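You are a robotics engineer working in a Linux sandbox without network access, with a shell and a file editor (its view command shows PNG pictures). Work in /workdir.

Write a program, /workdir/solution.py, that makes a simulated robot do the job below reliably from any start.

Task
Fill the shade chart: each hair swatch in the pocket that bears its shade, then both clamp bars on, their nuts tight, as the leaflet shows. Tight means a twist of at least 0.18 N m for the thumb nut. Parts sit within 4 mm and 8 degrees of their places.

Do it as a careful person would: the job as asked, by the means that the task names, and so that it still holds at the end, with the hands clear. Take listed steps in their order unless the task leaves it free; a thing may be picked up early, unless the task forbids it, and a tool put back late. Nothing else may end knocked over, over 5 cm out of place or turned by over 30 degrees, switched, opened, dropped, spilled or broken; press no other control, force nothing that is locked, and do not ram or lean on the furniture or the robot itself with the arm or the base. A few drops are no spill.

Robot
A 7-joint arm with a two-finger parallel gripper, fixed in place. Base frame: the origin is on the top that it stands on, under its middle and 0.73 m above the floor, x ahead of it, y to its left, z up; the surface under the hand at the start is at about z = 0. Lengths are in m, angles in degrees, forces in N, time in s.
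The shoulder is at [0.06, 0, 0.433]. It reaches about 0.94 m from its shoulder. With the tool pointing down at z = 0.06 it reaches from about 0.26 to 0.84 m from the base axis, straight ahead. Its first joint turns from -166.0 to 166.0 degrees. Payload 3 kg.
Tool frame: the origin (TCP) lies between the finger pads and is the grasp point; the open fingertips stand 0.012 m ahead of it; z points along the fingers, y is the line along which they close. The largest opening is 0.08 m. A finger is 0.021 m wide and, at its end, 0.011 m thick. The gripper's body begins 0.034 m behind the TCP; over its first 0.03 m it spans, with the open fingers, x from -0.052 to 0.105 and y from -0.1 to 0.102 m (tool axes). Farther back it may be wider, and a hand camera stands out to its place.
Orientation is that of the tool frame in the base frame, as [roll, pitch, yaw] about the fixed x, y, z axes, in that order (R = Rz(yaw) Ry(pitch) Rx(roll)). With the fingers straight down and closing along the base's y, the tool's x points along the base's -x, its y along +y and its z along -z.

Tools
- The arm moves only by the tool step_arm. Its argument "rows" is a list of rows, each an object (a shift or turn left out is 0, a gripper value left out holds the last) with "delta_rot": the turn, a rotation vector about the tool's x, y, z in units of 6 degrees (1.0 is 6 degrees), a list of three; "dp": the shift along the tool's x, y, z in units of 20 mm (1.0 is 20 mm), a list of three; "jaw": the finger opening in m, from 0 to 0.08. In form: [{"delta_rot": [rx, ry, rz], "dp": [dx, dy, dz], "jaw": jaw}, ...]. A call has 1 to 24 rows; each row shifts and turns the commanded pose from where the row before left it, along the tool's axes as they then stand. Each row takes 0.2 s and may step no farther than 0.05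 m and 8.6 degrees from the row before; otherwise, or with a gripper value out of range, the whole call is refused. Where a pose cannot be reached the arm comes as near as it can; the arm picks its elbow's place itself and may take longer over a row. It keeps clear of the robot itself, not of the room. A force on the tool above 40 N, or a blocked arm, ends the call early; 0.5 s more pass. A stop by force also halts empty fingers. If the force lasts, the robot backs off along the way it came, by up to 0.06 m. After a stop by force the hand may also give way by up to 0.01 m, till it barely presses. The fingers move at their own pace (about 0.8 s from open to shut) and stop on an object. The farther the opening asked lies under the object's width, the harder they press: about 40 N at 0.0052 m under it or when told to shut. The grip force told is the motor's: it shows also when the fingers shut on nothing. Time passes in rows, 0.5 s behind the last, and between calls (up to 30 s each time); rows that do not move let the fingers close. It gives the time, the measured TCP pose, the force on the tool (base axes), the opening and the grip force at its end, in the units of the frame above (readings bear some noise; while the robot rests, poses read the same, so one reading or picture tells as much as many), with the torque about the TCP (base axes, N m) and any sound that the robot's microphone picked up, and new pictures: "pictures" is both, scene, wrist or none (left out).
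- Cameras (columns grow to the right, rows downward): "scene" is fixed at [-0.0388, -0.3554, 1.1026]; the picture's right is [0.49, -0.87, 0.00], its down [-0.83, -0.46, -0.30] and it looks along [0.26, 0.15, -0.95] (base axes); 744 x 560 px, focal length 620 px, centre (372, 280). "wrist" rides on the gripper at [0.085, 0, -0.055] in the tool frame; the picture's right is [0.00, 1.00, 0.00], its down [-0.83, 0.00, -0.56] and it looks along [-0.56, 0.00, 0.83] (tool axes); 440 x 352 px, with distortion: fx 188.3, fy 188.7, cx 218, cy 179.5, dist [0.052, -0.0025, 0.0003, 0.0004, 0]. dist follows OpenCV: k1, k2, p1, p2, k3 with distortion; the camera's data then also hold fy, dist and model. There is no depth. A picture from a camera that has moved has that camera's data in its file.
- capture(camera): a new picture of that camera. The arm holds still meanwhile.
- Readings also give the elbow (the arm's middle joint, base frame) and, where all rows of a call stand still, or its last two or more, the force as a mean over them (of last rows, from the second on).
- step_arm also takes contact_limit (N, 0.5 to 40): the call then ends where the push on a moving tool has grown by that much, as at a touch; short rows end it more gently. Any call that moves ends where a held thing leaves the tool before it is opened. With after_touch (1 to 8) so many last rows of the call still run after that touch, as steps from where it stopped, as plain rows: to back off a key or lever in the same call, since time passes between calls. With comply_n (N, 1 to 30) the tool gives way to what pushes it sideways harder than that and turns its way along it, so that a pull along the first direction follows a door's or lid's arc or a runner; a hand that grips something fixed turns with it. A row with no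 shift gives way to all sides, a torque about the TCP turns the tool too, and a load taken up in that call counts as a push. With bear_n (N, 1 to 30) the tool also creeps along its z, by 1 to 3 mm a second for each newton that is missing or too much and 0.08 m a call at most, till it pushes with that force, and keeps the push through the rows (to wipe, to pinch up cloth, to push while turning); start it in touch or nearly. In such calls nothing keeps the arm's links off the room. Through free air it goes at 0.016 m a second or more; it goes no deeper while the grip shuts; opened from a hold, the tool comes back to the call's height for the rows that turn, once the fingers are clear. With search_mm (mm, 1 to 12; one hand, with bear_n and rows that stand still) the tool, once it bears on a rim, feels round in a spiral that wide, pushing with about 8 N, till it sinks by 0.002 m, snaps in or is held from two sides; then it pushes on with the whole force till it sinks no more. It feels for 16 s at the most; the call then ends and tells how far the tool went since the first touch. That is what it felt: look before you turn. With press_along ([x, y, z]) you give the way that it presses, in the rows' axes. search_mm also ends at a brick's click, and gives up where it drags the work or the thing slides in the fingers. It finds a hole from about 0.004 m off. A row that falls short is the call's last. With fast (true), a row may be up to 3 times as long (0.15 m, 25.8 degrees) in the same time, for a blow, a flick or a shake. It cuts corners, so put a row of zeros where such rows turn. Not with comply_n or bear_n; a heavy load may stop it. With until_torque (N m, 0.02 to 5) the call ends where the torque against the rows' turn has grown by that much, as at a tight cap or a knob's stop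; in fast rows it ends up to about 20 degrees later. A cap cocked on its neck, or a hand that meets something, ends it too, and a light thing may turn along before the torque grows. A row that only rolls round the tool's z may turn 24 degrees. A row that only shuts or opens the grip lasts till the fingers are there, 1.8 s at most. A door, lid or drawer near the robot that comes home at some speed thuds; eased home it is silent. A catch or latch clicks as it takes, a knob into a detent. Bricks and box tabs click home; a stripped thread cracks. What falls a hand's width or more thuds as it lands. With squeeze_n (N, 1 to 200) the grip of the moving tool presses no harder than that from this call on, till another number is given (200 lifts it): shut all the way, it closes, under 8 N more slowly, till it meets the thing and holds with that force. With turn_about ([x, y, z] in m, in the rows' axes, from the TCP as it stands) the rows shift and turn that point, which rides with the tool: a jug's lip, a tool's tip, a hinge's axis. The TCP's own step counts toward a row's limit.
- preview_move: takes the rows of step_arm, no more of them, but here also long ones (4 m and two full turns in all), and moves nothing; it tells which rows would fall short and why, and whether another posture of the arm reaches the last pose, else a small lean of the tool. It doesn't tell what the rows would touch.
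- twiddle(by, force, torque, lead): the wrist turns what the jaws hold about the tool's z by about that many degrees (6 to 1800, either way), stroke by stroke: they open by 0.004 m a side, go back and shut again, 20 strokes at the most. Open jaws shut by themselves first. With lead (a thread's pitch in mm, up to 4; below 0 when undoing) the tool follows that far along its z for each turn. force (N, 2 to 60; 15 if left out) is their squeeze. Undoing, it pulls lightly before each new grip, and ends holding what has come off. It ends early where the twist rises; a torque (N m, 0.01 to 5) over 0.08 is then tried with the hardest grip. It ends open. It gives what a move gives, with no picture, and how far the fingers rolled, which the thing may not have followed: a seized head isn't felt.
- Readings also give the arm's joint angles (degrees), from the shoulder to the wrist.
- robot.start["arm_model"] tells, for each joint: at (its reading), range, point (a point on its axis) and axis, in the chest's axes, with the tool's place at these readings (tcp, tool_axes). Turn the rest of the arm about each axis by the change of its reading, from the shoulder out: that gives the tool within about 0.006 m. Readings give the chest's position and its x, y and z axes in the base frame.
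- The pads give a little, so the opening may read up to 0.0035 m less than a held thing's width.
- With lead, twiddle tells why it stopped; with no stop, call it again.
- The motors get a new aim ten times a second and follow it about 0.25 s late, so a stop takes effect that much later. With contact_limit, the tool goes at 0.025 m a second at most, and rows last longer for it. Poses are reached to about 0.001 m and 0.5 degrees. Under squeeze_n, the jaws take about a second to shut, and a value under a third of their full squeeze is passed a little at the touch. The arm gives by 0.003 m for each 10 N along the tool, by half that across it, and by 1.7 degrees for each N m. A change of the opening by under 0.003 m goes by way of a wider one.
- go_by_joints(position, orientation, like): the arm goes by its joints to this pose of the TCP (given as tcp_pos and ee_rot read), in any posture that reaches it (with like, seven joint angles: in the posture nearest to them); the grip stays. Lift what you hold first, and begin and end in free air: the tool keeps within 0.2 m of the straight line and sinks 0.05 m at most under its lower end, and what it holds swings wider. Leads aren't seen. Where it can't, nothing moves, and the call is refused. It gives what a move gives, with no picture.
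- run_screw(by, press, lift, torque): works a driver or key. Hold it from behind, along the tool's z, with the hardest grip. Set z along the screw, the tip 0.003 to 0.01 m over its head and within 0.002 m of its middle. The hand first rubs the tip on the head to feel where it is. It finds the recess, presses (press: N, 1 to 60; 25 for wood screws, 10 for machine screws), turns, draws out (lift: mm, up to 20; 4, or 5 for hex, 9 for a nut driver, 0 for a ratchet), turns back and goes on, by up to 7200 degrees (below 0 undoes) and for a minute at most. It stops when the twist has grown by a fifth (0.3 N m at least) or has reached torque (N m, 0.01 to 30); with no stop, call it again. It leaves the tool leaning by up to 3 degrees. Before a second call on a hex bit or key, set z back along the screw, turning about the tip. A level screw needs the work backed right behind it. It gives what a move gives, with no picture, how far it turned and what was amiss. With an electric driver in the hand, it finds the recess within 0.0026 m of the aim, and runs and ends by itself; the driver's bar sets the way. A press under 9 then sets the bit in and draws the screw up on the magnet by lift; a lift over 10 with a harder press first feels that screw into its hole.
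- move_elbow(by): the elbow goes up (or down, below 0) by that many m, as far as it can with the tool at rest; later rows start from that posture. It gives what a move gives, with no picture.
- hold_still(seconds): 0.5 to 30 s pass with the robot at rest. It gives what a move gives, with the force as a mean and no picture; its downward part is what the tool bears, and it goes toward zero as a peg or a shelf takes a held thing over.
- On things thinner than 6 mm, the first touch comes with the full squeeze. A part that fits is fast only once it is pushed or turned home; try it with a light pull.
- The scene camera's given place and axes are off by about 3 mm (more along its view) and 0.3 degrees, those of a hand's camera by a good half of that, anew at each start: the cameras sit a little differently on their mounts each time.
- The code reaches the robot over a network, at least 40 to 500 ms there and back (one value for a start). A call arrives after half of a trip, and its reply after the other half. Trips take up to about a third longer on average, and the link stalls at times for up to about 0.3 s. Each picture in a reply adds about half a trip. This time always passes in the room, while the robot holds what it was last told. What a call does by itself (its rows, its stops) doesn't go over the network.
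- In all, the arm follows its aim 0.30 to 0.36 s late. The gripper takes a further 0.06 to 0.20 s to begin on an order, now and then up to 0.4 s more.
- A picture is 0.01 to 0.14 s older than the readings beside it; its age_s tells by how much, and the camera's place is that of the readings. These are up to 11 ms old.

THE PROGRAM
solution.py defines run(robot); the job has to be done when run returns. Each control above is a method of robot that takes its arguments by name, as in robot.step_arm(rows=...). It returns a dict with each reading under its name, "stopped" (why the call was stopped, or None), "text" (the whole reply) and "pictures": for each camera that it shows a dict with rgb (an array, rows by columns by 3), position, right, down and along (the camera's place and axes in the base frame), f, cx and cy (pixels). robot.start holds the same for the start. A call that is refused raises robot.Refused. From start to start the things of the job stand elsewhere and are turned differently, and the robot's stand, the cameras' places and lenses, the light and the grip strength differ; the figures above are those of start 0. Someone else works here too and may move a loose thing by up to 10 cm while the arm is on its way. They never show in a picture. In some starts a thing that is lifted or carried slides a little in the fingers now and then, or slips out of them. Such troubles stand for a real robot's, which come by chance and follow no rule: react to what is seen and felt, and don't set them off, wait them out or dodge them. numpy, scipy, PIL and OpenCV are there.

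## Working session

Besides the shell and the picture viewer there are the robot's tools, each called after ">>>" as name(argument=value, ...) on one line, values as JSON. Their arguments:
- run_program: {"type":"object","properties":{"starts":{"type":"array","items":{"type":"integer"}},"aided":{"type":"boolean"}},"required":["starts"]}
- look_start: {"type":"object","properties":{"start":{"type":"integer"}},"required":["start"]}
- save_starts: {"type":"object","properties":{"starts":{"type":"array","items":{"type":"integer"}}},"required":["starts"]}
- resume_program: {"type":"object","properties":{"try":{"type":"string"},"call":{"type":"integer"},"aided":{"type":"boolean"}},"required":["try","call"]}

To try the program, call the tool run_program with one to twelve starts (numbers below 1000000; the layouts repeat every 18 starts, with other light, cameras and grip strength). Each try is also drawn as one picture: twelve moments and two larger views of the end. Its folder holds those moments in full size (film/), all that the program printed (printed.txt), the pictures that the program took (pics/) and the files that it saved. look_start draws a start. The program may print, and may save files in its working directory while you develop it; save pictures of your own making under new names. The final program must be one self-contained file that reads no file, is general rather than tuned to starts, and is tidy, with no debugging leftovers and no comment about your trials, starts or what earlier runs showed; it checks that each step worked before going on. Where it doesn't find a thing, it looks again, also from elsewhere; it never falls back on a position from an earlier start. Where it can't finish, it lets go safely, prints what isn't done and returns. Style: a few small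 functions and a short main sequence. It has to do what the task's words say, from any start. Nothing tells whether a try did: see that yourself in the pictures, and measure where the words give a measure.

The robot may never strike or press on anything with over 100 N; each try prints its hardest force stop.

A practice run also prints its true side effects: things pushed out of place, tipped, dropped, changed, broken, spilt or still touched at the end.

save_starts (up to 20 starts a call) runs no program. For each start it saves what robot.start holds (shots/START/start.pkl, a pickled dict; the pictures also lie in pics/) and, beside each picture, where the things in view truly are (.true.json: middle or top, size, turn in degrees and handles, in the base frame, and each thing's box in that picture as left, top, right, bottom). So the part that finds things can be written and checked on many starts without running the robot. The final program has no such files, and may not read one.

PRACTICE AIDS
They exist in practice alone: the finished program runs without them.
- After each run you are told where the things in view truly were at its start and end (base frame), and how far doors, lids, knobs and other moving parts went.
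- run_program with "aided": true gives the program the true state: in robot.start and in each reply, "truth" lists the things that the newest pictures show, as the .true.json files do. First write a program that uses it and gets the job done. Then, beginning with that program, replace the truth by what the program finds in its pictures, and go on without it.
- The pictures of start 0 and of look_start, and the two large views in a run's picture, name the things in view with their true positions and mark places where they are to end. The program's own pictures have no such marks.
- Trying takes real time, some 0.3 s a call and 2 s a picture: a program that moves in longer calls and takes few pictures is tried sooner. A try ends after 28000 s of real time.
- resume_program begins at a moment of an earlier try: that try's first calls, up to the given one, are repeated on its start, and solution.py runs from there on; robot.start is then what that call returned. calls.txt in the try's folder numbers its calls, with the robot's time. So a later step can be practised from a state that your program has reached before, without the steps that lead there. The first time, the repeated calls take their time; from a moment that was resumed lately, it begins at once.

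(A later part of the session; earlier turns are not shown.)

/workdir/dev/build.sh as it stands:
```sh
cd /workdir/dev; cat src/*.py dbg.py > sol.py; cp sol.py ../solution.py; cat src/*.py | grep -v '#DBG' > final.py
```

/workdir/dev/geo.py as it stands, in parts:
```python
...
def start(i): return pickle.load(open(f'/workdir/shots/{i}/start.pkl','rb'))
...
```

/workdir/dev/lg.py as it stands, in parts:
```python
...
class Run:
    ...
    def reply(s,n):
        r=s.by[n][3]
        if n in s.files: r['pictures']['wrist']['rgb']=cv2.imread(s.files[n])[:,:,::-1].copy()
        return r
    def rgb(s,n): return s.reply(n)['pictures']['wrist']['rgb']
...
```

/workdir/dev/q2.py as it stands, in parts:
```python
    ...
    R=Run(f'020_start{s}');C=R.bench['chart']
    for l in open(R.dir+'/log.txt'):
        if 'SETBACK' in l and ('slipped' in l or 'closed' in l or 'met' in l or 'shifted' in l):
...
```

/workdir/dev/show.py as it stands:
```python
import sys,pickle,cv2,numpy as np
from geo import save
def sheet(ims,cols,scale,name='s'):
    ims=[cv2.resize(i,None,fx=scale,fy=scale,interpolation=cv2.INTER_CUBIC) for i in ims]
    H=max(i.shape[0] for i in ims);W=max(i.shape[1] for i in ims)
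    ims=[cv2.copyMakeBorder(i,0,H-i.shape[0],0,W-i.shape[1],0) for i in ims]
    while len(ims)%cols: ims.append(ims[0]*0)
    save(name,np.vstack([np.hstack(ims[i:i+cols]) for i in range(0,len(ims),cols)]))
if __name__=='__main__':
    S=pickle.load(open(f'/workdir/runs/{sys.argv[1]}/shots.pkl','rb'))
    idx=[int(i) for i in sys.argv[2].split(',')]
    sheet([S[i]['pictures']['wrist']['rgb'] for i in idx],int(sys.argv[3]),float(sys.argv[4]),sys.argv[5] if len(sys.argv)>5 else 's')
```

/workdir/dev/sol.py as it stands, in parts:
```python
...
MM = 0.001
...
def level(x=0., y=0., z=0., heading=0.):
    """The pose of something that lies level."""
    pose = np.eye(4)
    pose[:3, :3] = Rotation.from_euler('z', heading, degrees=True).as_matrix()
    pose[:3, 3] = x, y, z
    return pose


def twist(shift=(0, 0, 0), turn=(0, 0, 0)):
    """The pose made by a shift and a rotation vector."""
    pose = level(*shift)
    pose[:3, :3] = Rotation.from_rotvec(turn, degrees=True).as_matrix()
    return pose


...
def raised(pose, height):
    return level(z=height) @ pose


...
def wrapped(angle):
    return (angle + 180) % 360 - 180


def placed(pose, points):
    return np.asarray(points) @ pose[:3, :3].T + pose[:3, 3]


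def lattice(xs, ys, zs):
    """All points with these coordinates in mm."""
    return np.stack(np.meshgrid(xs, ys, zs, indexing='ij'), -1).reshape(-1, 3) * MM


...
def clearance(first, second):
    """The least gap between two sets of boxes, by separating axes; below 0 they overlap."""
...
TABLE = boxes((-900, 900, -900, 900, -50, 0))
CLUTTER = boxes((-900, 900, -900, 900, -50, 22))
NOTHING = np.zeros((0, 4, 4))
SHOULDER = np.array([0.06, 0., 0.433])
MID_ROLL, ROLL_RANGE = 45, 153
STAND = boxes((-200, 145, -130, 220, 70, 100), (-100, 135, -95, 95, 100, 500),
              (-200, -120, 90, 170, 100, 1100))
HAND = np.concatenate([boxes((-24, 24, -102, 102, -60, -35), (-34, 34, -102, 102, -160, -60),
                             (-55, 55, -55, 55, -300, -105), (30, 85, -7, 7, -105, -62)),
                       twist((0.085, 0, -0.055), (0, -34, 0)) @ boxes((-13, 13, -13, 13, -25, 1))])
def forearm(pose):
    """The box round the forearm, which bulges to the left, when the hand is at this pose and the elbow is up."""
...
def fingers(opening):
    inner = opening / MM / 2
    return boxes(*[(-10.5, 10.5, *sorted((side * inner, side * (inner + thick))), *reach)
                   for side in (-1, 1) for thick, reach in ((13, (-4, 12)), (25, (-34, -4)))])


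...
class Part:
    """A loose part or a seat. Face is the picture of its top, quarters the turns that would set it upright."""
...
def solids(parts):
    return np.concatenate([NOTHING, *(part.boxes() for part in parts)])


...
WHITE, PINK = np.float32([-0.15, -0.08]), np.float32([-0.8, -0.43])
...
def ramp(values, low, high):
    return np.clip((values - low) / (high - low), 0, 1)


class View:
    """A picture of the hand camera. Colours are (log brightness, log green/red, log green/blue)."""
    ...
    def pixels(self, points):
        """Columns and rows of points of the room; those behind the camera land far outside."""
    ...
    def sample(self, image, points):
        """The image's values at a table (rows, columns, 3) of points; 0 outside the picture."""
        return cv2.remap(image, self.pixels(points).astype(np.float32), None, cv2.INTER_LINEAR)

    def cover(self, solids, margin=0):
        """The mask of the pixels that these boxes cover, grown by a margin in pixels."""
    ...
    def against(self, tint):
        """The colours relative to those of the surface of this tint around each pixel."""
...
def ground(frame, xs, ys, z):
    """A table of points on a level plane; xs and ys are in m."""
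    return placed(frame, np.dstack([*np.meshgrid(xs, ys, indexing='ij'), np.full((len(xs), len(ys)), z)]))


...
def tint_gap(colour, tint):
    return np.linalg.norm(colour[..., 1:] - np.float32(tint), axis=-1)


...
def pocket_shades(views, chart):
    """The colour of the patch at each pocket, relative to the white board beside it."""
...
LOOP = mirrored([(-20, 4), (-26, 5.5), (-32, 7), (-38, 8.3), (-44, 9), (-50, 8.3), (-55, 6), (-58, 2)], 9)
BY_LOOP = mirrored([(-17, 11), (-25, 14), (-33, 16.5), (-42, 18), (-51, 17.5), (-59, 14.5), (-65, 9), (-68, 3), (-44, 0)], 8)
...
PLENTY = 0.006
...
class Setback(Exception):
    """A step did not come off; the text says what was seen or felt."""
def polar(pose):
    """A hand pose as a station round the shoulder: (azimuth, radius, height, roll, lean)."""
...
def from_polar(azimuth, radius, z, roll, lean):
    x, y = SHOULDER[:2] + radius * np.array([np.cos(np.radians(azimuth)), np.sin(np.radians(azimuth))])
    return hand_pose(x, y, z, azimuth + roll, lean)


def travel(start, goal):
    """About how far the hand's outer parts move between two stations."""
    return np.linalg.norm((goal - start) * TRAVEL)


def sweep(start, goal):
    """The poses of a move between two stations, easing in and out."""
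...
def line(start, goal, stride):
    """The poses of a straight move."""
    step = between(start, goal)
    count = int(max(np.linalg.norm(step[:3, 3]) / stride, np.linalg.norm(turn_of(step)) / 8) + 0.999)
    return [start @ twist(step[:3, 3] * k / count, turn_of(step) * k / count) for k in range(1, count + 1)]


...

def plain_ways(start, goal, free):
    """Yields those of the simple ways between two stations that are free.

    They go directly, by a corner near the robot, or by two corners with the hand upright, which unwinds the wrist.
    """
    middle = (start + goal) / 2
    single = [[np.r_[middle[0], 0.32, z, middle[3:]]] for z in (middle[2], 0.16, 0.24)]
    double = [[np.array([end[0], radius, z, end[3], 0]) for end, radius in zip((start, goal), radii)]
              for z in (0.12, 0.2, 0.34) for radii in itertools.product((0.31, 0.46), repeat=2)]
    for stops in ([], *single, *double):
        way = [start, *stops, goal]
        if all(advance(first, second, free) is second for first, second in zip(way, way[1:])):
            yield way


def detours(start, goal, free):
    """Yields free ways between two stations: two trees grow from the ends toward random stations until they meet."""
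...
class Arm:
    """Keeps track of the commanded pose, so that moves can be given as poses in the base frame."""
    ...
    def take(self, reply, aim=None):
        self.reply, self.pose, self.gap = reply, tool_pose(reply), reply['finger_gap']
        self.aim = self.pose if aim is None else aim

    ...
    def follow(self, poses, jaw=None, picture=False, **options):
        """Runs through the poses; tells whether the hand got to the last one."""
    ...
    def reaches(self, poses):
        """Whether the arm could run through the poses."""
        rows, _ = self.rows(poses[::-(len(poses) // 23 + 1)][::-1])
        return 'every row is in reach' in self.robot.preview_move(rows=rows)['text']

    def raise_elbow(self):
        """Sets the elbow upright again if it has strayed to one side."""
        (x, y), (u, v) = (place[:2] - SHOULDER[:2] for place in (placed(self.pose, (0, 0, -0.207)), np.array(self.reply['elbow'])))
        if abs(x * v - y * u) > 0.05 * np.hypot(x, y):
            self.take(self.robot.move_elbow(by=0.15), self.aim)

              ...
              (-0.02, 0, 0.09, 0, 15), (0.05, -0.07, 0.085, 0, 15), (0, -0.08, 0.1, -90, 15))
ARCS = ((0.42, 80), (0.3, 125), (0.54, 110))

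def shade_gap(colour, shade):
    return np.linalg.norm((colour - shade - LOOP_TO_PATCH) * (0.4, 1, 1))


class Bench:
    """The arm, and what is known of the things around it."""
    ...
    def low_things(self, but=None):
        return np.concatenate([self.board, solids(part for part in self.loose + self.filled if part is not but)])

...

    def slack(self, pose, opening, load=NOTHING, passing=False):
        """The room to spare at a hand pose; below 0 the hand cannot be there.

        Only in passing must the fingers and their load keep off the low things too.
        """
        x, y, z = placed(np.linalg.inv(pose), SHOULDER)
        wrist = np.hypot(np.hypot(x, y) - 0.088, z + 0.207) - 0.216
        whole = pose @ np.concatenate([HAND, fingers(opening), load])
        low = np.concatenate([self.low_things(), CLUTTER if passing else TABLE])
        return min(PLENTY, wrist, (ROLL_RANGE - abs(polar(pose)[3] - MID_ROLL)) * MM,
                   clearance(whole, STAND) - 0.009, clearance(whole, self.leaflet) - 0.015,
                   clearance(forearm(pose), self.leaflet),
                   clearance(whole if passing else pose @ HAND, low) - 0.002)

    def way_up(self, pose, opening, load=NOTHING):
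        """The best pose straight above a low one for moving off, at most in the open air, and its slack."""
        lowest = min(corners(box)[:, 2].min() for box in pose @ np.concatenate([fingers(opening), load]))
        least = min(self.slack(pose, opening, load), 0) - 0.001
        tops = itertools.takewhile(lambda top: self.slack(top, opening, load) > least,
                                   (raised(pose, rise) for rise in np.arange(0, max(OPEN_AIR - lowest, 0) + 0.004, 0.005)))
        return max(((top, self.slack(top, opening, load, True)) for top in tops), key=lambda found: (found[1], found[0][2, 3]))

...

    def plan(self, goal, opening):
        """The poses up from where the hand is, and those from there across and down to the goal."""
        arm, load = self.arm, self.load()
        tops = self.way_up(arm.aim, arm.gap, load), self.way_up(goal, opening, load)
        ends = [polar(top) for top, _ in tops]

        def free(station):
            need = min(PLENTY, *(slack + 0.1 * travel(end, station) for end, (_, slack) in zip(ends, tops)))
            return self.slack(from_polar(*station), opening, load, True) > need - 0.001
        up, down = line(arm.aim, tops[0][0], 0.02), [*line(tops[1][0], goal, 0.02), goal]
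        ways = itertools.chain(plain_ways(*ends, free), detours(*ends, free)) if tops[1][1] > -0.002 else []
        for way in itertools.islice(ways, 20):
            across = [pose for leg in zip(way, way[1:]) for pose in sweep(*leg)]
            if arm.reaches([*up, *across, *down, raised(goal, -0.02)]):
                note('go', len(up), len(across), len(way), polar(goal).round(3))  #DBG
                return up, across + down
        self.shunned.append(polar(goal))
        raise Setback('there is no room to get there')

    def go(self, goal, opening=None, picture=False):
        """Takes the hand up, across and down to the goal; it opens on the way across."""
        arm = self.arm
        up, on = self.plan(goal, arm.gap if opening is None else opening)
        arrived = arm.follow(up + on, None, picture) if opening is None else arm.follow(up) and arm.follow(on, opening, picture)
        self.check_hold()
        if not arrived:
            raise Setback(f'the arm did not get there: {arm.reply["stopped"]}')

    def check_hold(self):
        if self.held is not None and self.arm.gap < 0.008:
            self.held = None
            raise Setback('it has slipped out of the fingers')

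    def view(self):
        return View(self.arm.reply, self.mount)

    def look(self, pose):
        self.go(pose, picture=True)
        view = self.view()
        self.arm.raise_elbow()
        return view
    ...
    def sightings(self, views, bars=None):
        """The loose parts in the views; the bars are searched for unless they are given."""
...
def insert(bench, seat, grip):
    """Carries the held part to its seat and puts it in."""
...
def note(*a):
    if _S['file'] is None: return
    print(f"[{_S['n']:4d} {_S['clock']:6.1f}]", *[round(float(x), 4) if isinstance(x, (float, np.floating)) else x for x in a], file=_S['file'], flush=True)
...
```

```bash
cd /workdir/dev; python - <<'E'
def sub(f,a,b):
    s=open(f).read();assert s.count(a)==1,(f,a,s.count(a));open(f,'w').write(s.replace(a,b))
s=open('src/c_motion.py').read()
a=s.index('def plain_ways');b=s.index('        if all(advance')
s=s[:a]+'''def plain_ways(start, goal, free):
    """Yields the direct way between two stations and those by one corner, as far as they are free."""
    middle = (start + goal) / 2
    stops = ([np.r_[middle[0], radius, z, middle[3:]]] for z in (middle[2], 0.16, 0.24) for radius in (0.4, 0.32))
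    for stop in ([], *stops):
        way = [start, *stop, goal]
'''+s[b:]
open('src/c_motion.py','w').write(s)
sub('src/c_motion.py','''    def raise_elbow(self):''','''    def pose_at(self, joints):
        """The hand pose at these joint angles."""
        model, pose = self.robot.start['arm_model'], level(*self.robot.start['chest position'])
        for angle, at, point, axis in zip(joints, model['at'], np.array(model['point']), np.array(model['axis'])):
            pose = pose @ twist(point, axis * (angle - at)) @ twist(-point)
        return pose @ np.vstack([np.column_stack([*model['tool_axes'], model['tcp']]), (0, 0, 0, 1)])

    def take_posture(self, joints):
        pose = self.pose_at(joints)
        angles = Rotation.from_matrix(pose[:3, :3]).as_euler('xyz', degrees=True)
        self.take(self.robot.go_by_joints(position=pose[:3, 3].tolist(), orientation=angles.tolist(), like=list(joints)))

    def raise_elbow(self):''')
sub('src/d_bench.py','''    def slack(self, pose, opening, load=NOTHING, passing=False):
        """The room to spare at a hand pose; below 0 the hand cannot be there.

        Only in passing must the fingers and their load keep off the low things too.
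        """
        x, y, z = placed(np.linalg.inv(pose), SHOULDER)
        wrist = np.hypot(np.hypot(x, y) - 0.088, z + 0.207) - 0.216
        whole = pose @ np.concatenate([HAND, fingers(opening), load])
        low = np.concatenate([self.low_things(), CLUTTER if passing else TABLE])
        return min(PLENTY, wrist, (ROLL_RANGE - abs(polar(pose)[3] - MID_ROLL)) * MM,
                   clearance(whole, STAND) - 0.009, clearance(whole, self.leaflet) - 0.015,
                   clearance(forearm(pose), self.leaflet),
                   clearance(whole if passing else pose @ HAND, low) - 0.002)
''','''    def room(self, pose, opening, load, passing):
        """The room to spare round the hand; only in passing must the fingers and their load keep off the low things too."""
        whole = pose @ np.concatenate([HAND, fingers(opening), load])
        low = np.concatenate([self.low_things(), CLUTTER if passing else TABLE])
        return min(PLENTY, clearance(whole, STAND) - 0.009, clearance(whole, self.leaflet) - 0.015,
                   clearance(forearm(pose), self.leaflet), clearance(whole if passing else pose @ HAND, low) - 0.002)

    def slack(self, pose, opening, load=NOTHING, passing=False):
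        """What there is to spare at a hand pose, in room and in the joints' range; below 0 the hand cannot be there."""
        x, y, z = placed(np.linalg.inv(pose), SHOULDER)
        wrist = np.hypot(np.hypot(x, y) - 0.088, z + 0.207) - 0.216
        return min(wrist, (ROLL_RANGE - abs(polar(pose)[3] - MID_ROLL)) * MM, self.room(pose, opening, load, passing))
''')
s=open('src/d_bench.py').read()
a=s.index('    def plan(self');b=s.index('        arrived = arm.follow(up + on')
s=s[:a]+'''    def plan(self, goal, opening):
        """The poses up from where the hand is, and those from there across and down to the goal; None if there are none."""
        arm, load = self.arm, self.load()
        tops = self.way_up(arm.aim, arm.gap, load), self.way_up(goal, opening, load)
        ends = [polar(top) for top, _ in tops]

        def free(station):
            need = min(PLENTY, *(slack + 0.1 * travel(end, station) for end, (_, slack) in zip(ends, tops)))
            return self.slack(from_polar(*station), opening, load, True) > need - 0.001
        up, down = line(arm.aim, tops[0][0], 0.02), [*line(tops[1][0], goal, 0.02), goal]
        ways = itertools.chain(plain_ways(*ends, free), detours(*ends, free)) if tops[1][1] > -0.002 else []
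        for way in itertools.islice(ways, 8):
            across = [pose for leg in zip(way, way[1:]) for pose in sweep(*leg)]
            if arm.reaches([*up, *across, *down, raised(goal, -0.02)]):
                note('go', len(up), len(across), len(way), polar(goal).round(3))  #DBG
                return up, across + down
        return None

    def unwind(self):
        """Takes the arm by its joints to an easy posture, out of one in which its wrist is wound up."""
        arm, load = self.arm, self.load()
        arm.follow(line(arm.aim, self.way_up(arm.aim, arm.gap, load)[0], 0.02))
        now, need = np.array(arm.reply['joint angles']), self.room(arm.pose, arm.gap, load, True) - 0.002
        for turn, bends, roll in itertools.product((0, 20, -20, 45, -45), EASY_BENDS, (0, -70, -140, 60)):
            joints = [polar(arm.pose)[0] + turn, *bends, roll]
            if all(self.room(arm.pose_at(step), arm.gap, load, True) > need for step in np.linspace(now, joints, 50)):
                note('UNWIND', now, joints)  #DBG
                arm.take_posture(joints)
                break
        self.check_hold()

    def go(self, goal, opening=None, picture=False):
        """Takes the hand up, across and down to the goal; it opens on the way across."""
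        arm, passing_gap = self.arm, self.arm.gap if opening is None else opening
        legs = self.plan(goal, passing_gap)
        if legs is None:
            self.unwind()
            legs = self.plan(goal, passing_gap)
        if legs is None:
            self.shunned.append(polar(goal))
            raise Setback('there is no room to get there')
        up, on = legs
'''+s[b:]
s=s.replace('''ARCS = (''','''EASY_BENDS = ((-8, 0, 152, 0, 36), (-22, 0, 156, 0, 46), (-25, 0, 145, 0, 60))
ARCS = (''')
open('src/d_bench.py','w').write(s)
E
sh build.sh; python - <<'E'
import sys;sys.path.insert(0,'/workdir/dev')
from sol import *
st=pickle.load(open('/workdir/shots/0/start.pkl','rb'))
class Rb: start=st
a=Arm(Rb)
for b in EASY_BENDS: print(polar(a.pose_at([0,*b,0])))
print(a.pose_at(st['joint angles']).round(3),a.pose.round(3))
E
cat > q5.py <<'E'
from lg import *
from sol import *
s=sys.argv[1];R=Run(f'021_start{s}');D=pickle.load(open(R.dir+'/drops.pkl','rb'))
fs=list(R.files);ims=[]
for d in D:
    i=fs.index(d['n']);T=d['truth'];print(d['n'],T['name'],T['centre'],T['yaw'],T['tilt'],T['foot_top_z'])
    im=R.rgb(fs[i+2]).copy();v=View(R.reply(fs[i+2]),R.bench['mount']);u=v.pixels(np.array(T['centre'])).astype(int)
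    cv2.circle(im,tuple(u),2,(0,255,0),-1);ims.append(im)
sheet(ims,4,1.0,'s1')
E
python q5.py 24
```

```text
[-0.    0.42  0.29  0.01  0.01]
[-0.    0.38  0.34  0.01  0.01]
[-0.    0.4   0.43  0.01  0.  ]
[[-1.    0.   -0.    0.48]
 [ 0.    1.    0.    0.04]
 [ 0.    0.   -1.    0.27]
 [ 0.    0.    0.    1.  ]] [[-1.    0.   -0.    0.48]
 [ 0.    1.   -0.    0.04]
 [ 0.   -0.   -1.    0.27]
 [ 0.    0.    0.    1.  ]]
174 grey hair swatch [0.344, 0.065, 0.035] -103.0 90 [0.017, 0.052]
195 orange hair swatch [0.271, 0.163, 0.015] -87.0 27 [-0.003, 0.032]
215 red hair swatch [0.326, -0.145, 0.025] -37.0 90 [0.01, 0.039]
234 pink hair swatch [0.211, -0.201, 0.009] -106.0 0 [0.0, 0.018]
256 purple hair swatch [0.273, 0.059, 0.025] 101.0 0 [0.016, 0.034]
276 thumb nut [0.427, 0.021, 0.019] -5.0 0 [0.01, 0.028]
293 thumb nut [0.309, -0.073, 0.031] -115.0 0 [0.022, 0.04]
311 clamp bar [0.297, 0.06, 0.031] 52.0 166 [0.021, 0.041]
```

View /workdir/dev/s1.png

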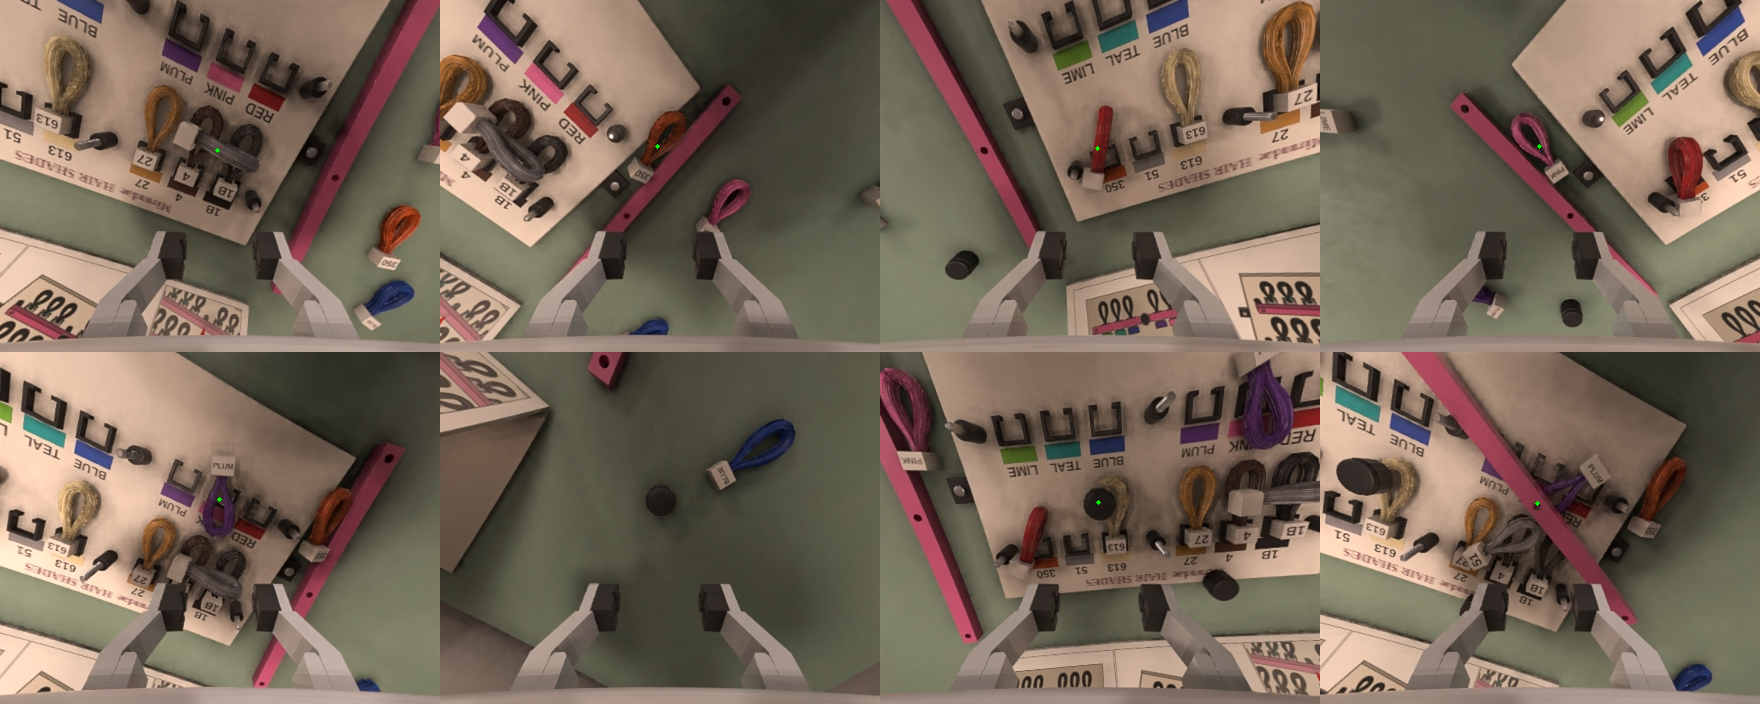

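```bash
cd /workdir/dev; cat > q6.py <<'E'
from lg import *
from sol import *
for s in (19,24,34,7):
    R=Run(f'021_start{s}');B=R.bench;fs=list(R.files)
    b=Bench.__new__(Bench);b.__dict__.update(B);b.filled=[];b.mount=B['mount']
    V=[View(R.reply(n),B['mount']) for n in fs[:6]]
    P=[p for p in b.sightings(V) if p.kind=='swatch'];sh=pocket_shades([View(R.reply(n),B['mount']) for n in fs[:12]],B['chart'])
    G=np.array([[shade_gap(p.colour,c) for p in P] for c in sh]);i,j=linear_sum_assignment(G)
    print(s,' '.join(str(P[k].colour.round(2)).replace('  ',' ') for k in j))
    v=View(R.reply(fs[8]),B['mount']);c=v.against(B['tint'])
    for nm,pt in (('board',(0,.06,.01)),('wall',(.0525-.008,.076,.016)),('patch0',(.0525+.02,.114,.01))): print('   ',nm,v.sample(c,placed(B['chart'],[pt])[None])[0,0],end='')
    print()
E
python q6.py; python q5.py 34
```

```text
19 [-1.03 -0.12 -0.1 ] [-0.9 -0.35 0.03] [-0.29 -0.41 0.39] [ 0.12 -0.19 0.11] [-0.13 -0.12 -0.13] [-0.48 -0.76 0.32] [-0.75 -0.95 -0.1 ] [-0.06 -0.72 -0.41] [-0.52 -0.49 -0.8 ] [-0.64 0.2 -0.71] [-0.26 0.7 -0.12] [-0.41 0.21 0.64]
    board [ 0.04 -0.19 -0.04]    wall [-0.46 -0.2  -0.02]    patch0 [-1.48 -0.2  -0.12]
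24 [-0.91 -0.17 -0.07] [-0.79 -0.3  0.01] [-0.22 -0.4  0.38] [ 0.2 -0.19 0.12] [-0.1 -0.12 -0.14] [-0.46 -0.78 0.35] [-0.59 -0.96 -0.1 ] [ 0.02 -0.69 -0.42] [-0.5 -0.45 -0.71] [-0.58 0.17 -0.69] [-0.36 0.72 -0.12] [-0.36 0.24 0.71]
    board [ 0.15 -0.19 -0.04]    wall [-0.26 -0.2  -0.03]    patch0 [-1.35 -0.24 -0.11]
34 [-0.88 -0.15 -0.11] [-0.82 -0.31 0.01] [-0.34 -0.43 0.4 ] [ 0.14 -0.2  0.14] [-0.17 -0.13 -0.14] [-0.41 -0.76 0.3 ] [-0.58 -1.  -0.13] [-0.1 -0.77 -0.45] [-0.47 -0.43 -0.68] [-0.52 0.15 -0.56] [-0.27 0.74 -0.11] [-0.41 0.21 0.61]
    board [ 0.1  -0.19 -0.04]    wall [-0.32 -0.2  -0.02]    patch0 [-1.46 -0.22 -0.06]
7 [-0.88 -0.13 -0.1 ] [-0.64 -0.26 -0. ] [-0.26 -0.41 0.37] [ 0.15 -0.2  0.13] [-0.21 -0.12 -0.13] [-0.45 -0.72 0.22] [-0.57 -0.85 -0.11] [-0.3 -0.71 -0.41] [-0.5 -0.38 -0.62] [-0.66 0.16 -0.66] [-0.32 0.67 -0.12] [-0.48 0.23 0.66]
    board [ 0.22 -0.19 -0.04]    wall [-0.24 -0.2  -0.03]    patch0 [-1.43 -0.22 -0.08]
215 red hair swatch [0.379, 0.109, 0.025] 115.0 115 [0.005, 0.044]
237 purple hair swatch [0.36, 0.052, 0.031] -46.0 0 [0.022, 0.04]
256 blue hair swatch [0.274, 0.11, 0.029] -73.0 6 [0.016, 0.041]
279 teal hair swatch [0.246, 0.012, 0.017] -112.0 174 [0.004, 0.029]
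297 thumb nut [0.393, 0.315, 0.013] -145.0 89 [-0.005, 0.03]
311 thumb nut [0.371, 0.016, 0.019] -27.0 0 [0.01, 0.028]
331 clamp bar [0.344, 0.169, 0.024] 6.0 75 [0.012, 0.035]
```

View /workdir/dev/s1.png

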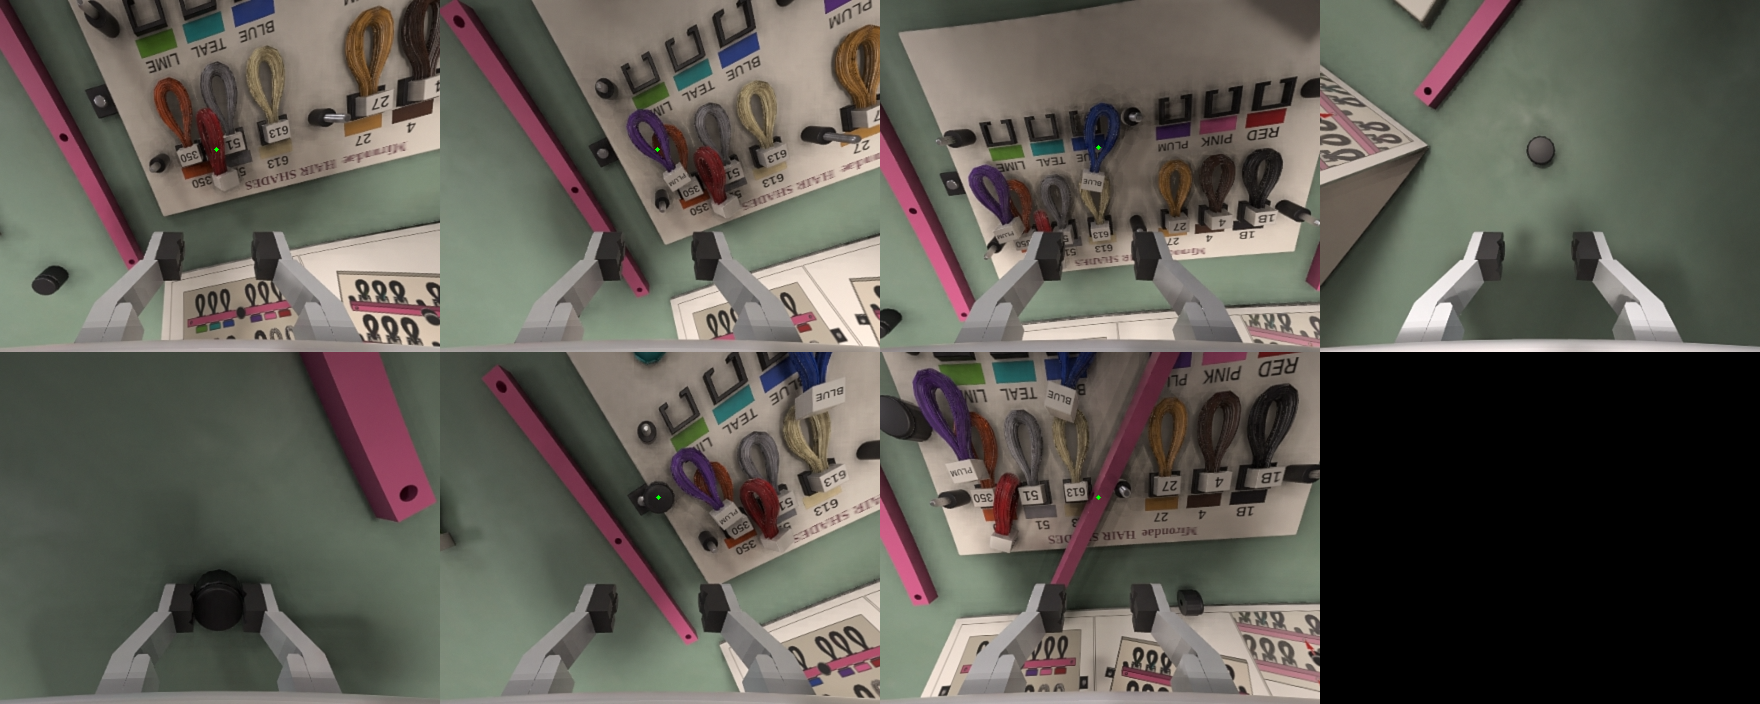

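```bash
cd /workdir/dev; cat > st.py <<'E'
from sol import *
from scipy.ndimage import gaussian_filter
SHADES = {'nut': np.array([-0.9, *WHITE]), 'bar': np.array([-0.1, *PINK])}
def ball(radius):
    points = lattice(*[(-1, 0, 1)] * 3)
    points = points[points.any(1)]
    return radius * MM * points / np.linalg.norm(points, axis=1, keepdims=True)
MIDDLE = np.array([-0.04, 0, 0.009])
STRAYS = {'swatch': (np.concatenate([LOOP, lattice([-11, -15], [0], [9])]) - MIDDLE,
                     np.concatenate([BY_LOOP, LOOP[::2] + (0, 0, 0.012), LOOP[1::2] - (0, 0, 0.012), lattice([0, 3], [0], [9])]) - MIDDLE),
          'nut': (ball(8), ball(18)),
          'bar': (lattice(np.linspace(-148, 148, 30), [-3, 3], [-3, 3]), np.concatenate([lattice(np.linspace(-148, 148, 6), [-10, 10], [-10, 10]), lattice([-160, 160], [-3, 3], [-3, 3])]))}

def resemblance(colour, shade):
    tolerance = 0.12 + 0.25 * tint_gap(shade, WHITE)
    return ramp(np.linalg.norm((colour - shade) * (0.25, 1, 1), axis=-1) / tolerance, 1.2, 0.6).astype(np.float32)

def carve(views, images, masks, corner, counts, cell, known):
    xs, ys, zs = (corner[k] + cell * np.arange(counts[k]) for k in range(3))
    layers = []
    for z in zs:
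        points = ground(level(), xs, ys, z)
        shown = sum(view.sample(mask, points) for view, mask in zip(views, masks))
        layers.append(sum(view.sample(image * mask, points) for view, image, mask in zip(views, images, masks)) / np.maximum(shown, 2))
    volume = np.dstack(layers) ** 2
    cells = np.argwhere(volume > 0.1)
    for box in known:
        volume[tuple(cells[np.abs(placed(np.linalg.inv(box), corner + cell * cells)).max(1) < 1].T)] = 0
    return volume

def find_stray(views, tint, kind, shade, centre, reach, cell, known, hidden):
    images = [resemblance(view.against(tint), shade) for view in views]
    masks = [view.free * (1 - view.cover(hidden)) for view in views]
    corner = np.r_[np.array(centre) - reach, 0.002]
    volume = carve(views, images, masks, corner, (np.array([2 * reach, 2 * reach, 0.06]) / cell).astype(int), cell, known)
    core, shell = STRAYS[kind]
    def score(places):
        turns = Rotation.from_euler('xyz', places[:, 3:], degrees=True).as_matrix()
        inside, outside = (map_coordinates(volume, ((turns @ points.T + places[:, :3, None] - corner[:, None]) / cell).swapaxes(0, 1), order=1).mean(1) for points in (core, shell))
        return inside - 0.7 * outside
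    chance = np.random.default_rng(0)
    blur = gaussian_filter(volume, 0.007 / cell)
    peaks = np.argwhere(blur == maximum_filter(blur, 9))
    found = []
    for peak in sorted(peaks, key=lambda peak: -blur[tuple(peak)])[:4]:
        places = np.array([[*corner + cell * peak, 0, 0, 0]])
        for k in range(14):
            spread = np.array([0.008, 0.008, 0.006, 40, 12, 25]) * 0.8 ** k
            if k == 0: spread[5] = 200
            places = np.concatenate([places, places[chance.integers(len(places), size=1500)] + spread * chance.normal(size=(1500, 6))])
            places = places[np.argsort(-score(places))[:30]]
        found.append((score(places)[0], places[0]))
    return sorted(found, key=lambda f: -f[0])
E
cat > q7.py <<'E'
from lg import *
from st import *
import time
def truth_mid(T,kind):
    c=np.array(T['centre'])
    return c,T['yaw']+(90 if kind=='swatch' else 0)
def report(f,T,kind):
    sc,p=f[0];Rm=Rotation.from_euler('xyz',p[3:],degrees=True).as_matrix()
    c,h=truth_mid(T,kind);mid=p[:3]+(Rm[:,0]*.012 if kind=='swatch' else 0)
    e=level(heading=-h)[:3,:3]@(mid-c)*1e3
    return f"{sc:.2f} ({f[1][0] if len(f)>1 else 0:.2f}) e={e.round()} dh={wrapped(np.degrees(np.arctan2(Rm[1,0],Rm[0,0]))-h):.0f} pitch={np.degrees(np.arcsin(Rm[2,0])):.0f} tilt={np.degrees(np.arccos(abs(Rm[2,2]))):.0f}"
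for s in sys.argv[1:]:
    R=Run(s);D=pickle.load(open(R.dir+'/drops.pkl','rb'));B=R.bench;fs=list(R.files)
    filled=solids(Part(**p) for p in B['filled']);known=np.concatenate([B['board'],filled]);hidden=np.concatenate([B['leaflet'],STAND])
    nall=[int(l[1:5]) for l in open(R.dir+'/log.txt') if 'ALL' in l][0]
    last=[n for n in fs if n>nall];VA=[View(R.reply(n),B['mount']) for n in last]
    TA={}
    for n in last:
        for t in R.by[n][3]['truth']: TA[t['name'],tuple(np.round(t['centre'],2))]=t
    for d in D:
        i=fs.index(d['n']);T=d['truth'];kind=d['kind'];shade=SHADES.get(kind,d['colour'])
        V=[View(R.reply(n),B['mount']) for n in fs[i+1:i+4]]
        V=[v for v in V if abs(v.tool[2,3]-.11)<.004 and np.linalg.norm(v.tool[:2,3]-T['centre'][:2])<.05]
        out=f"{s[-2:]} {T['name'][:6]:6s} z{T['centre'][2]*1e3:.0f} t{T['tilt']:3d} | {len(V)} "
        if len(V)>1:
            out+=report(find_stray(V,B['tint'],kind,shade,T['centre'][:2],.18 if kind=='bar' else .07,.002,known,hidden),T,kind)
        T2=min((t for t in TA.values() if t['name']==T['name']),key=lambda t:np.linalg.norm(np.array(t['centre'])-T['centre']),default=None)
        if T2 and kind=='swatch':
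            t=time.time();f=find_stray(VA,B['tint'],kind,shade,(.33,-.05),.35,.003,known,hidden)
            out+=' | '+report(f,T2,kind)
        print(out,flush=True)
E
(python q7.py 021_start19 021_start20 021_start21 021_start22 > a.txt 2>&1 &  python q7.py 021_start23 021_start24 021_start34 021_start7 > b.txt 2>&1; wait); cat a.txt b.txt
```

```text
19 red ha z13 t164 | 0  | 0.63 (0.38) e=[3. 1. 6.] dh=177 pitch=25 tilt=26
19 purple z35 t  6 | 3 0.86 (0.00) e=[-0. -1. -5.] dh=1 pitch=6 tilt=23 | 0.89 (0.89) e=[-1. -1. -3.] dh=1 pitch=6 tilt=7
19 blue h z14 t161 | 3 0.94 (0.00) e=[ 2. -0.  5.] dh=175 pitch=20 tilt=35 | 0.83 (0.42) e=[ 3. -0.  5.] dh=-178 pitch=25 tilt=25
19 thumb  z19 t  0 | 3 0.32 (0.24) e=[71. 48. 18.] dh=32 pitch=12 tilt=52
19 thumb  z13 t 89 | 1 
19 clamp  z28 t 65 | 3 0.90 (0.89) e=[-25.  -1.  -8.] dh=180 pitch=-6 tilt=6
20 purple z27 t 47 | 3 0.83 (0.44) e=[-3.  1. -3.] dh=-2 pitch=22 tilt=35 | 0.74 (0.04) e=[-2.  1.  0.] dh=-3 pitch=12 tilt=51
20 blue h z19 t  0 | 1  | 0.92 (0.92) e=[ 3. -1.  4.] dh=180 pitch=10 tilt=14
20 teal h z9 t  0 | 3 0.74 (0.74) e=[ 1. -0.  0.] dh=-1 pitch=8 tilt=31 | 0.47 (0.47) e=[-0. -1. -3.] dh=-3 pitch=-3 tilt=9
20 green  z9 t164 | 3 0.96 (0.38) e=[-1.  2. -1.] dh=178 pitch=-1 tilt=31 | 0.75 (0.62) e=[1. 1. 1.] dh=178 pitch=3 tilt=8
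20 thumb  z13 t151 | 3 0.13 (0.12) e=[-77. -43.  41.] dh=8 pitch=10 tilt=11
20 thumb  z9 t  0 | 0 
20 clamp  z30 t138 | 3 0.79 (0.78) e=[  5. 123. -20.] dh=173 pitch=-1 tilt=47
21 purple z9 t  0 | 3 0.00 (0.00) e=[-67.  -3.  17.] dh=-22 pitch=71 tilt=72 | 0.66 (0.66) e=[ -12. -128.   24.] dh=65 pitch=6 tilt=7
21 pink h z14 t161 | 3 0.58 (0.55) e=[  8. -67.  28.] dh=116 pitch=61 tilt=88 | 0.33 (0.33) e=[-165. -155.   26.] dh=-63 pitch=48 tilt=53
21 red ha z35 t  7 | 3 0.00 (0.00) e=[  1. -91. -33.] dh=40 pitch=0 tilt=0 | 0.77 (0.77) e=[117.  53. -27.] dh=-61 pitch=5 tilt=6
21 blue h z16 t 12 | 0  | 0.79 (0.43) e=[-1.  1. -1.] dh=2 pitch=-10 tilt=10
21 teal h z31 t  0 | 3 0.86 (0.60) e=[-38.   1.   9.] dh=41 pitch=80 tilt=84 | 0.37 (0.00) e=[-1.  0. -2.] dh=-1 pitch=-0 tilt=1
21 thumb  z19 t  0 | 3 0.60 (0.20) e=[-3. -4. -1.] dh=48 pitch=-23 tilt=83
21 thumb  z25 t 58 | 3 0.61 (0.60) e=[-3.  4. 10.] dh=-126 pitch=-8 tilt=24
21 clamp  z6 t180 | 3 0.70 (0.68) e=[9. 3. 2.] dh=180 pitch=-0 tilt=15
22 red ha z13 t180 | 3 0.75 (0.49) e=[1. 0. 6.] dh=-180 pitch=-0 tilt=18 | 0.45 (0.38) e=[ 1. -0.  2.] dh=-179 pitch=-6 tilt=7
22 pink h z29 t 30 | 3 0.77 (0.00) e=[-2. -1. -0.] dh=5 pitch=19 tilt=33 | 0.85 (0.83) e=[  92. -176.  -21.] dh=172 pitch=-12 tilt=75
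22 purple z31 t  0 | 3 0.92 (0.82) e=[-1. -0.  4.] dh=-3 pitch=11 tilt=17 | 0.48 (0.24) e=[ 35. -63. -11.] dh=-172 pitch=-34 tilt=70
22 blue h z13 t174 | 1  | 0.46 (0.12) e=[-1.  1.  5.] dh=179 pitch=-5 tilt=7
22 thumb  z19 t  0 | 3 0.90 (0.90) e=[-2. -1.  1.] dh=-77 pitch=-2 tilt=20
22 thumb  z19 t180 | 3 0.46 (0.46) e=[ 1.  4. -1.] dh=121 pitch=5 tilt=83
22 clamp  z41 t 91 | 3 0.67 (0.65) e=[-1.  0. -4.] dh=-0 pitch=-9 tilt=89
23 red ha z23 t  6 | 1  | 0.64 (0.03) e=[ 0. -1. -3.] dh=-0 pitch=12 tilt=12
23 purple z19 t  0 | 3 0.95 (0.95) e=[ 0.  0. -0.] dh=4 pitch=6 tilt=20 | 0.73 (0.46) e=[-1. -0. -2.] dh=-1 pitch=0 tilt=3
23 blue h z17 t 14 | 3 0.87 (0.00) e=[-3.  1.  1.] dh=2 pitch=14 tilt=28 | 0.67 (0.37) e=[-1.  0. -2.] dh=-1 pitch=-13 tilt=16
23 teal h z9 t  0 | 3 0.74 (0.00) e=[-1. -0. -2.] dh=-0 pitch=-4 tilt=29 | 0.57 (0.57) e=[-0.  0. -3.] dh=-0 pitch=-6 tilt=6
23 thumb  z31 t  0 | 3 0.21 (0.20) e=[-52. -10.   1.] dh=48 pitch=17 tilt=40
Traceback (most recent call last):
  File "/workdir/dev/q7.py", line 21, in <module>
    i=fs.index(d['n']);T=d['truth'];kind=d['kind'];shade=SHADES.get(kind,d['colour'])
ValueError: 279 is not in list
```

```bash
cd /workdir/dev; cat > q8.py <<'E'
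from lg import *
from st import *
ims=[]
for s in ('19','20','21','22','23','24','34','7'):
    R=Run('021_start'+s);D=pickle.load(open(R.dir+'/drops.pkl','rb'));B=R.bench;fs=list(R.files)
    for d in D:
        if d['kind']!='nut': continue
        i=max(k for k,n in enumerate(fs) if n<=d['n']);T=d['truth']
        V=[View(R.reply(n),B['mount']) for n in fs[i:i+4]]
        V=[v for v in V if abs(v.tool[2,3]-.11)<.004 and np.linalg.norm(v.tool[:2,3]-T['centre'][:2])<.05] or V[:1]
        C=[np.median(v.sample(v.against(B['tint']),(T['centre']+ball(6))[None])[0],0) for v in V]
        print(s,T['centre'],T['tilt'],*C)
        v=V[0];u=v.pixels(np.array(T['centre']));ims.append(cv2.getRectSubPix(v.rgb.astype(np.uint8),(110,110),tuple(u)))
sheet(ims,8,2,'s1')
E
python q8.py
```

```text
19 [0.395, -0.172, 0.019] 0 [-0.5  -0.17 -0.1 ] [-0.3  -0.18 -0.11] [-0.19 -0.18 -0.11]
19 [0.189, 0.147, 0.013] 89 [-0.45 -0.16 -0.11]
20 [0.242, -0.262, 0.013] 151 [-0.17 -0.13 -0.13] [-0.22 -0.14 -0.13] [-0.17 -0.13 -0.13]
20 [0.466, -0.102, 0.009] 0 [-0.59 -0.18 -0.07]
21 [0.397, -0.149, 0.019] 0 [-0.51 -0.17 -0.11] [-0.58 -0.17 -0.11] [-0.71 -0.17 -0.11]
21 [0.359, -0.005, 0.025] 58 [-0.98 -0.2  -0.12] [-0.98 -0.19 -0.11] [-0.6  -0.19 -0.11]
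22 [0.308, -0.209, 0.019] 0 [-0.84 -0.18 -0.12] [-0.81 -0.17 -0.11] [-1.14 -0.17 -0.1 ]
22 [0.278, -0.113, 0.019] 180 [-1.2  -0.18 -0.08] [-1.41 -0.17 -0.1 ] [-0.81 -0.17 -0.1 ]
23 [0.33, 0.004, 0.031] 0 [-1.15 -0.19 -0.11] [ 0.05 -0.16 -0.1 ] [ 0.21 -0.16 -0.1 ]
23 [0.299, -0.149, 0.031] 0 [-1.24 -0.18 -0.1 ] [-1.31 -0.18 -0.12] [-0.9  -0.17 -0.1 ]
24 [0.427, 0.021, 0.019] 0 [-0.66 -0.21 -0.1 ]
24 [0.309, -0.073, 0.031] 0 [-1.22 -0.2  -0.09] [-1.29 -0.2  -0.1 ] [-1.27 -0.21 -0.11]
34 [0.393, 0.315, 0.013] 89 [-0.51 -0.16 -0.08]
34 [0.371, 0.016, 0.019] 0 [-0.61 -0.17 -0.1 ] [-0.43 -0.17 -0.11] [-0.61 -0.18 -0.12]
7 [0.419, 0.051, 0.019] 0 [-0.16 -0.17 -0.1 ] [ 0.01 -0.15 -0.1 ] [-0.45 -0.16 -0.11]
7 [0.146, -0.041, 0.009] 180 [0. 0. 0.]
```

View /workdir/dev/s1.png

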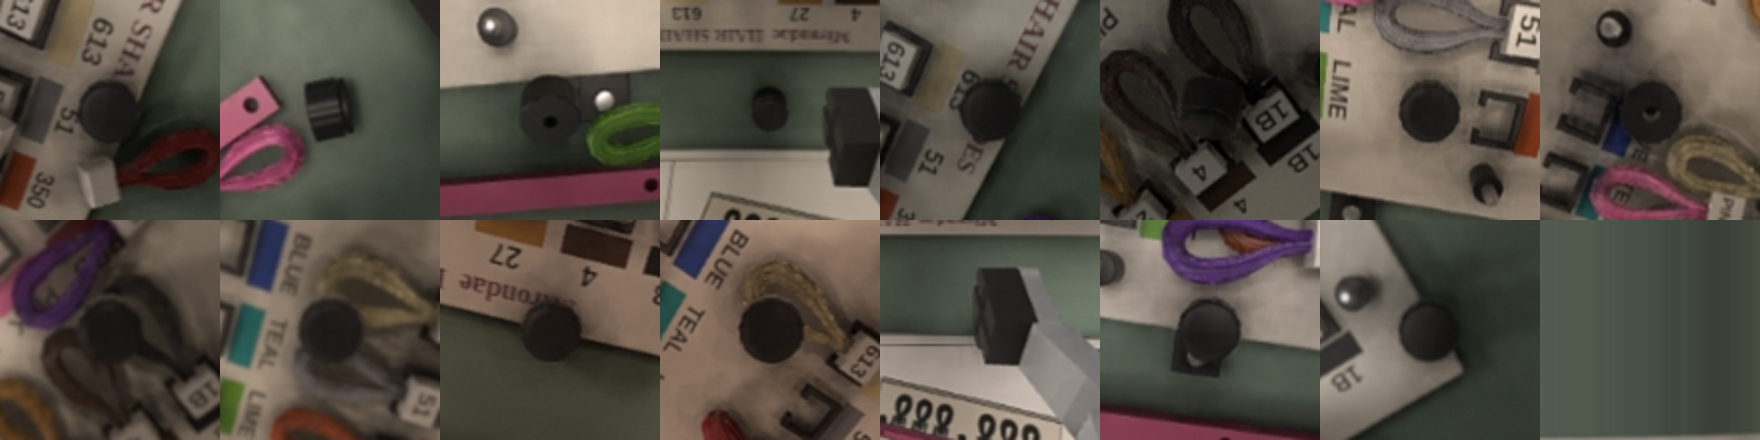

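```bash
cd /workdir/dev; cat > q9.py <<'E'
from lg import *
from st import *
ims=[]
for s in ('19','20','21','22','23','24','34','7'):
    R=Run('021_start'+s);D=pickle.load(open(R.dir+'/drops.pkl','rb'));B=R.bench;fs=list(R.files)
    for d in D:
        if d['kind']!='bar': continue
        i=max(k for k,n in enumerate(fs) if n<=d['n']);T=d['truth'];print(s,T['centre'],T['tilt'])
        ims.append(R.rgb(fs[i+2]))
sheet(ims,4,1,'s1')
E
python q9.py
```

```text
19 [0.345, 0.048, 0.028] 65
20 [0.368, -0.008, 0.03] 138
21 [0.341, 0.108, 0.006] 180
22 [0.37, -0.026, 0.041] 91
23 [0.353, -0.214, 0.035] 100
24 [0.297, 0.06, 0.031] 166
34 [0.344, 0.169, 0.024] 75
7 [0.385, -0.079, 0.031] 43
7 [0.239, -0.148, 0.034] 98
```

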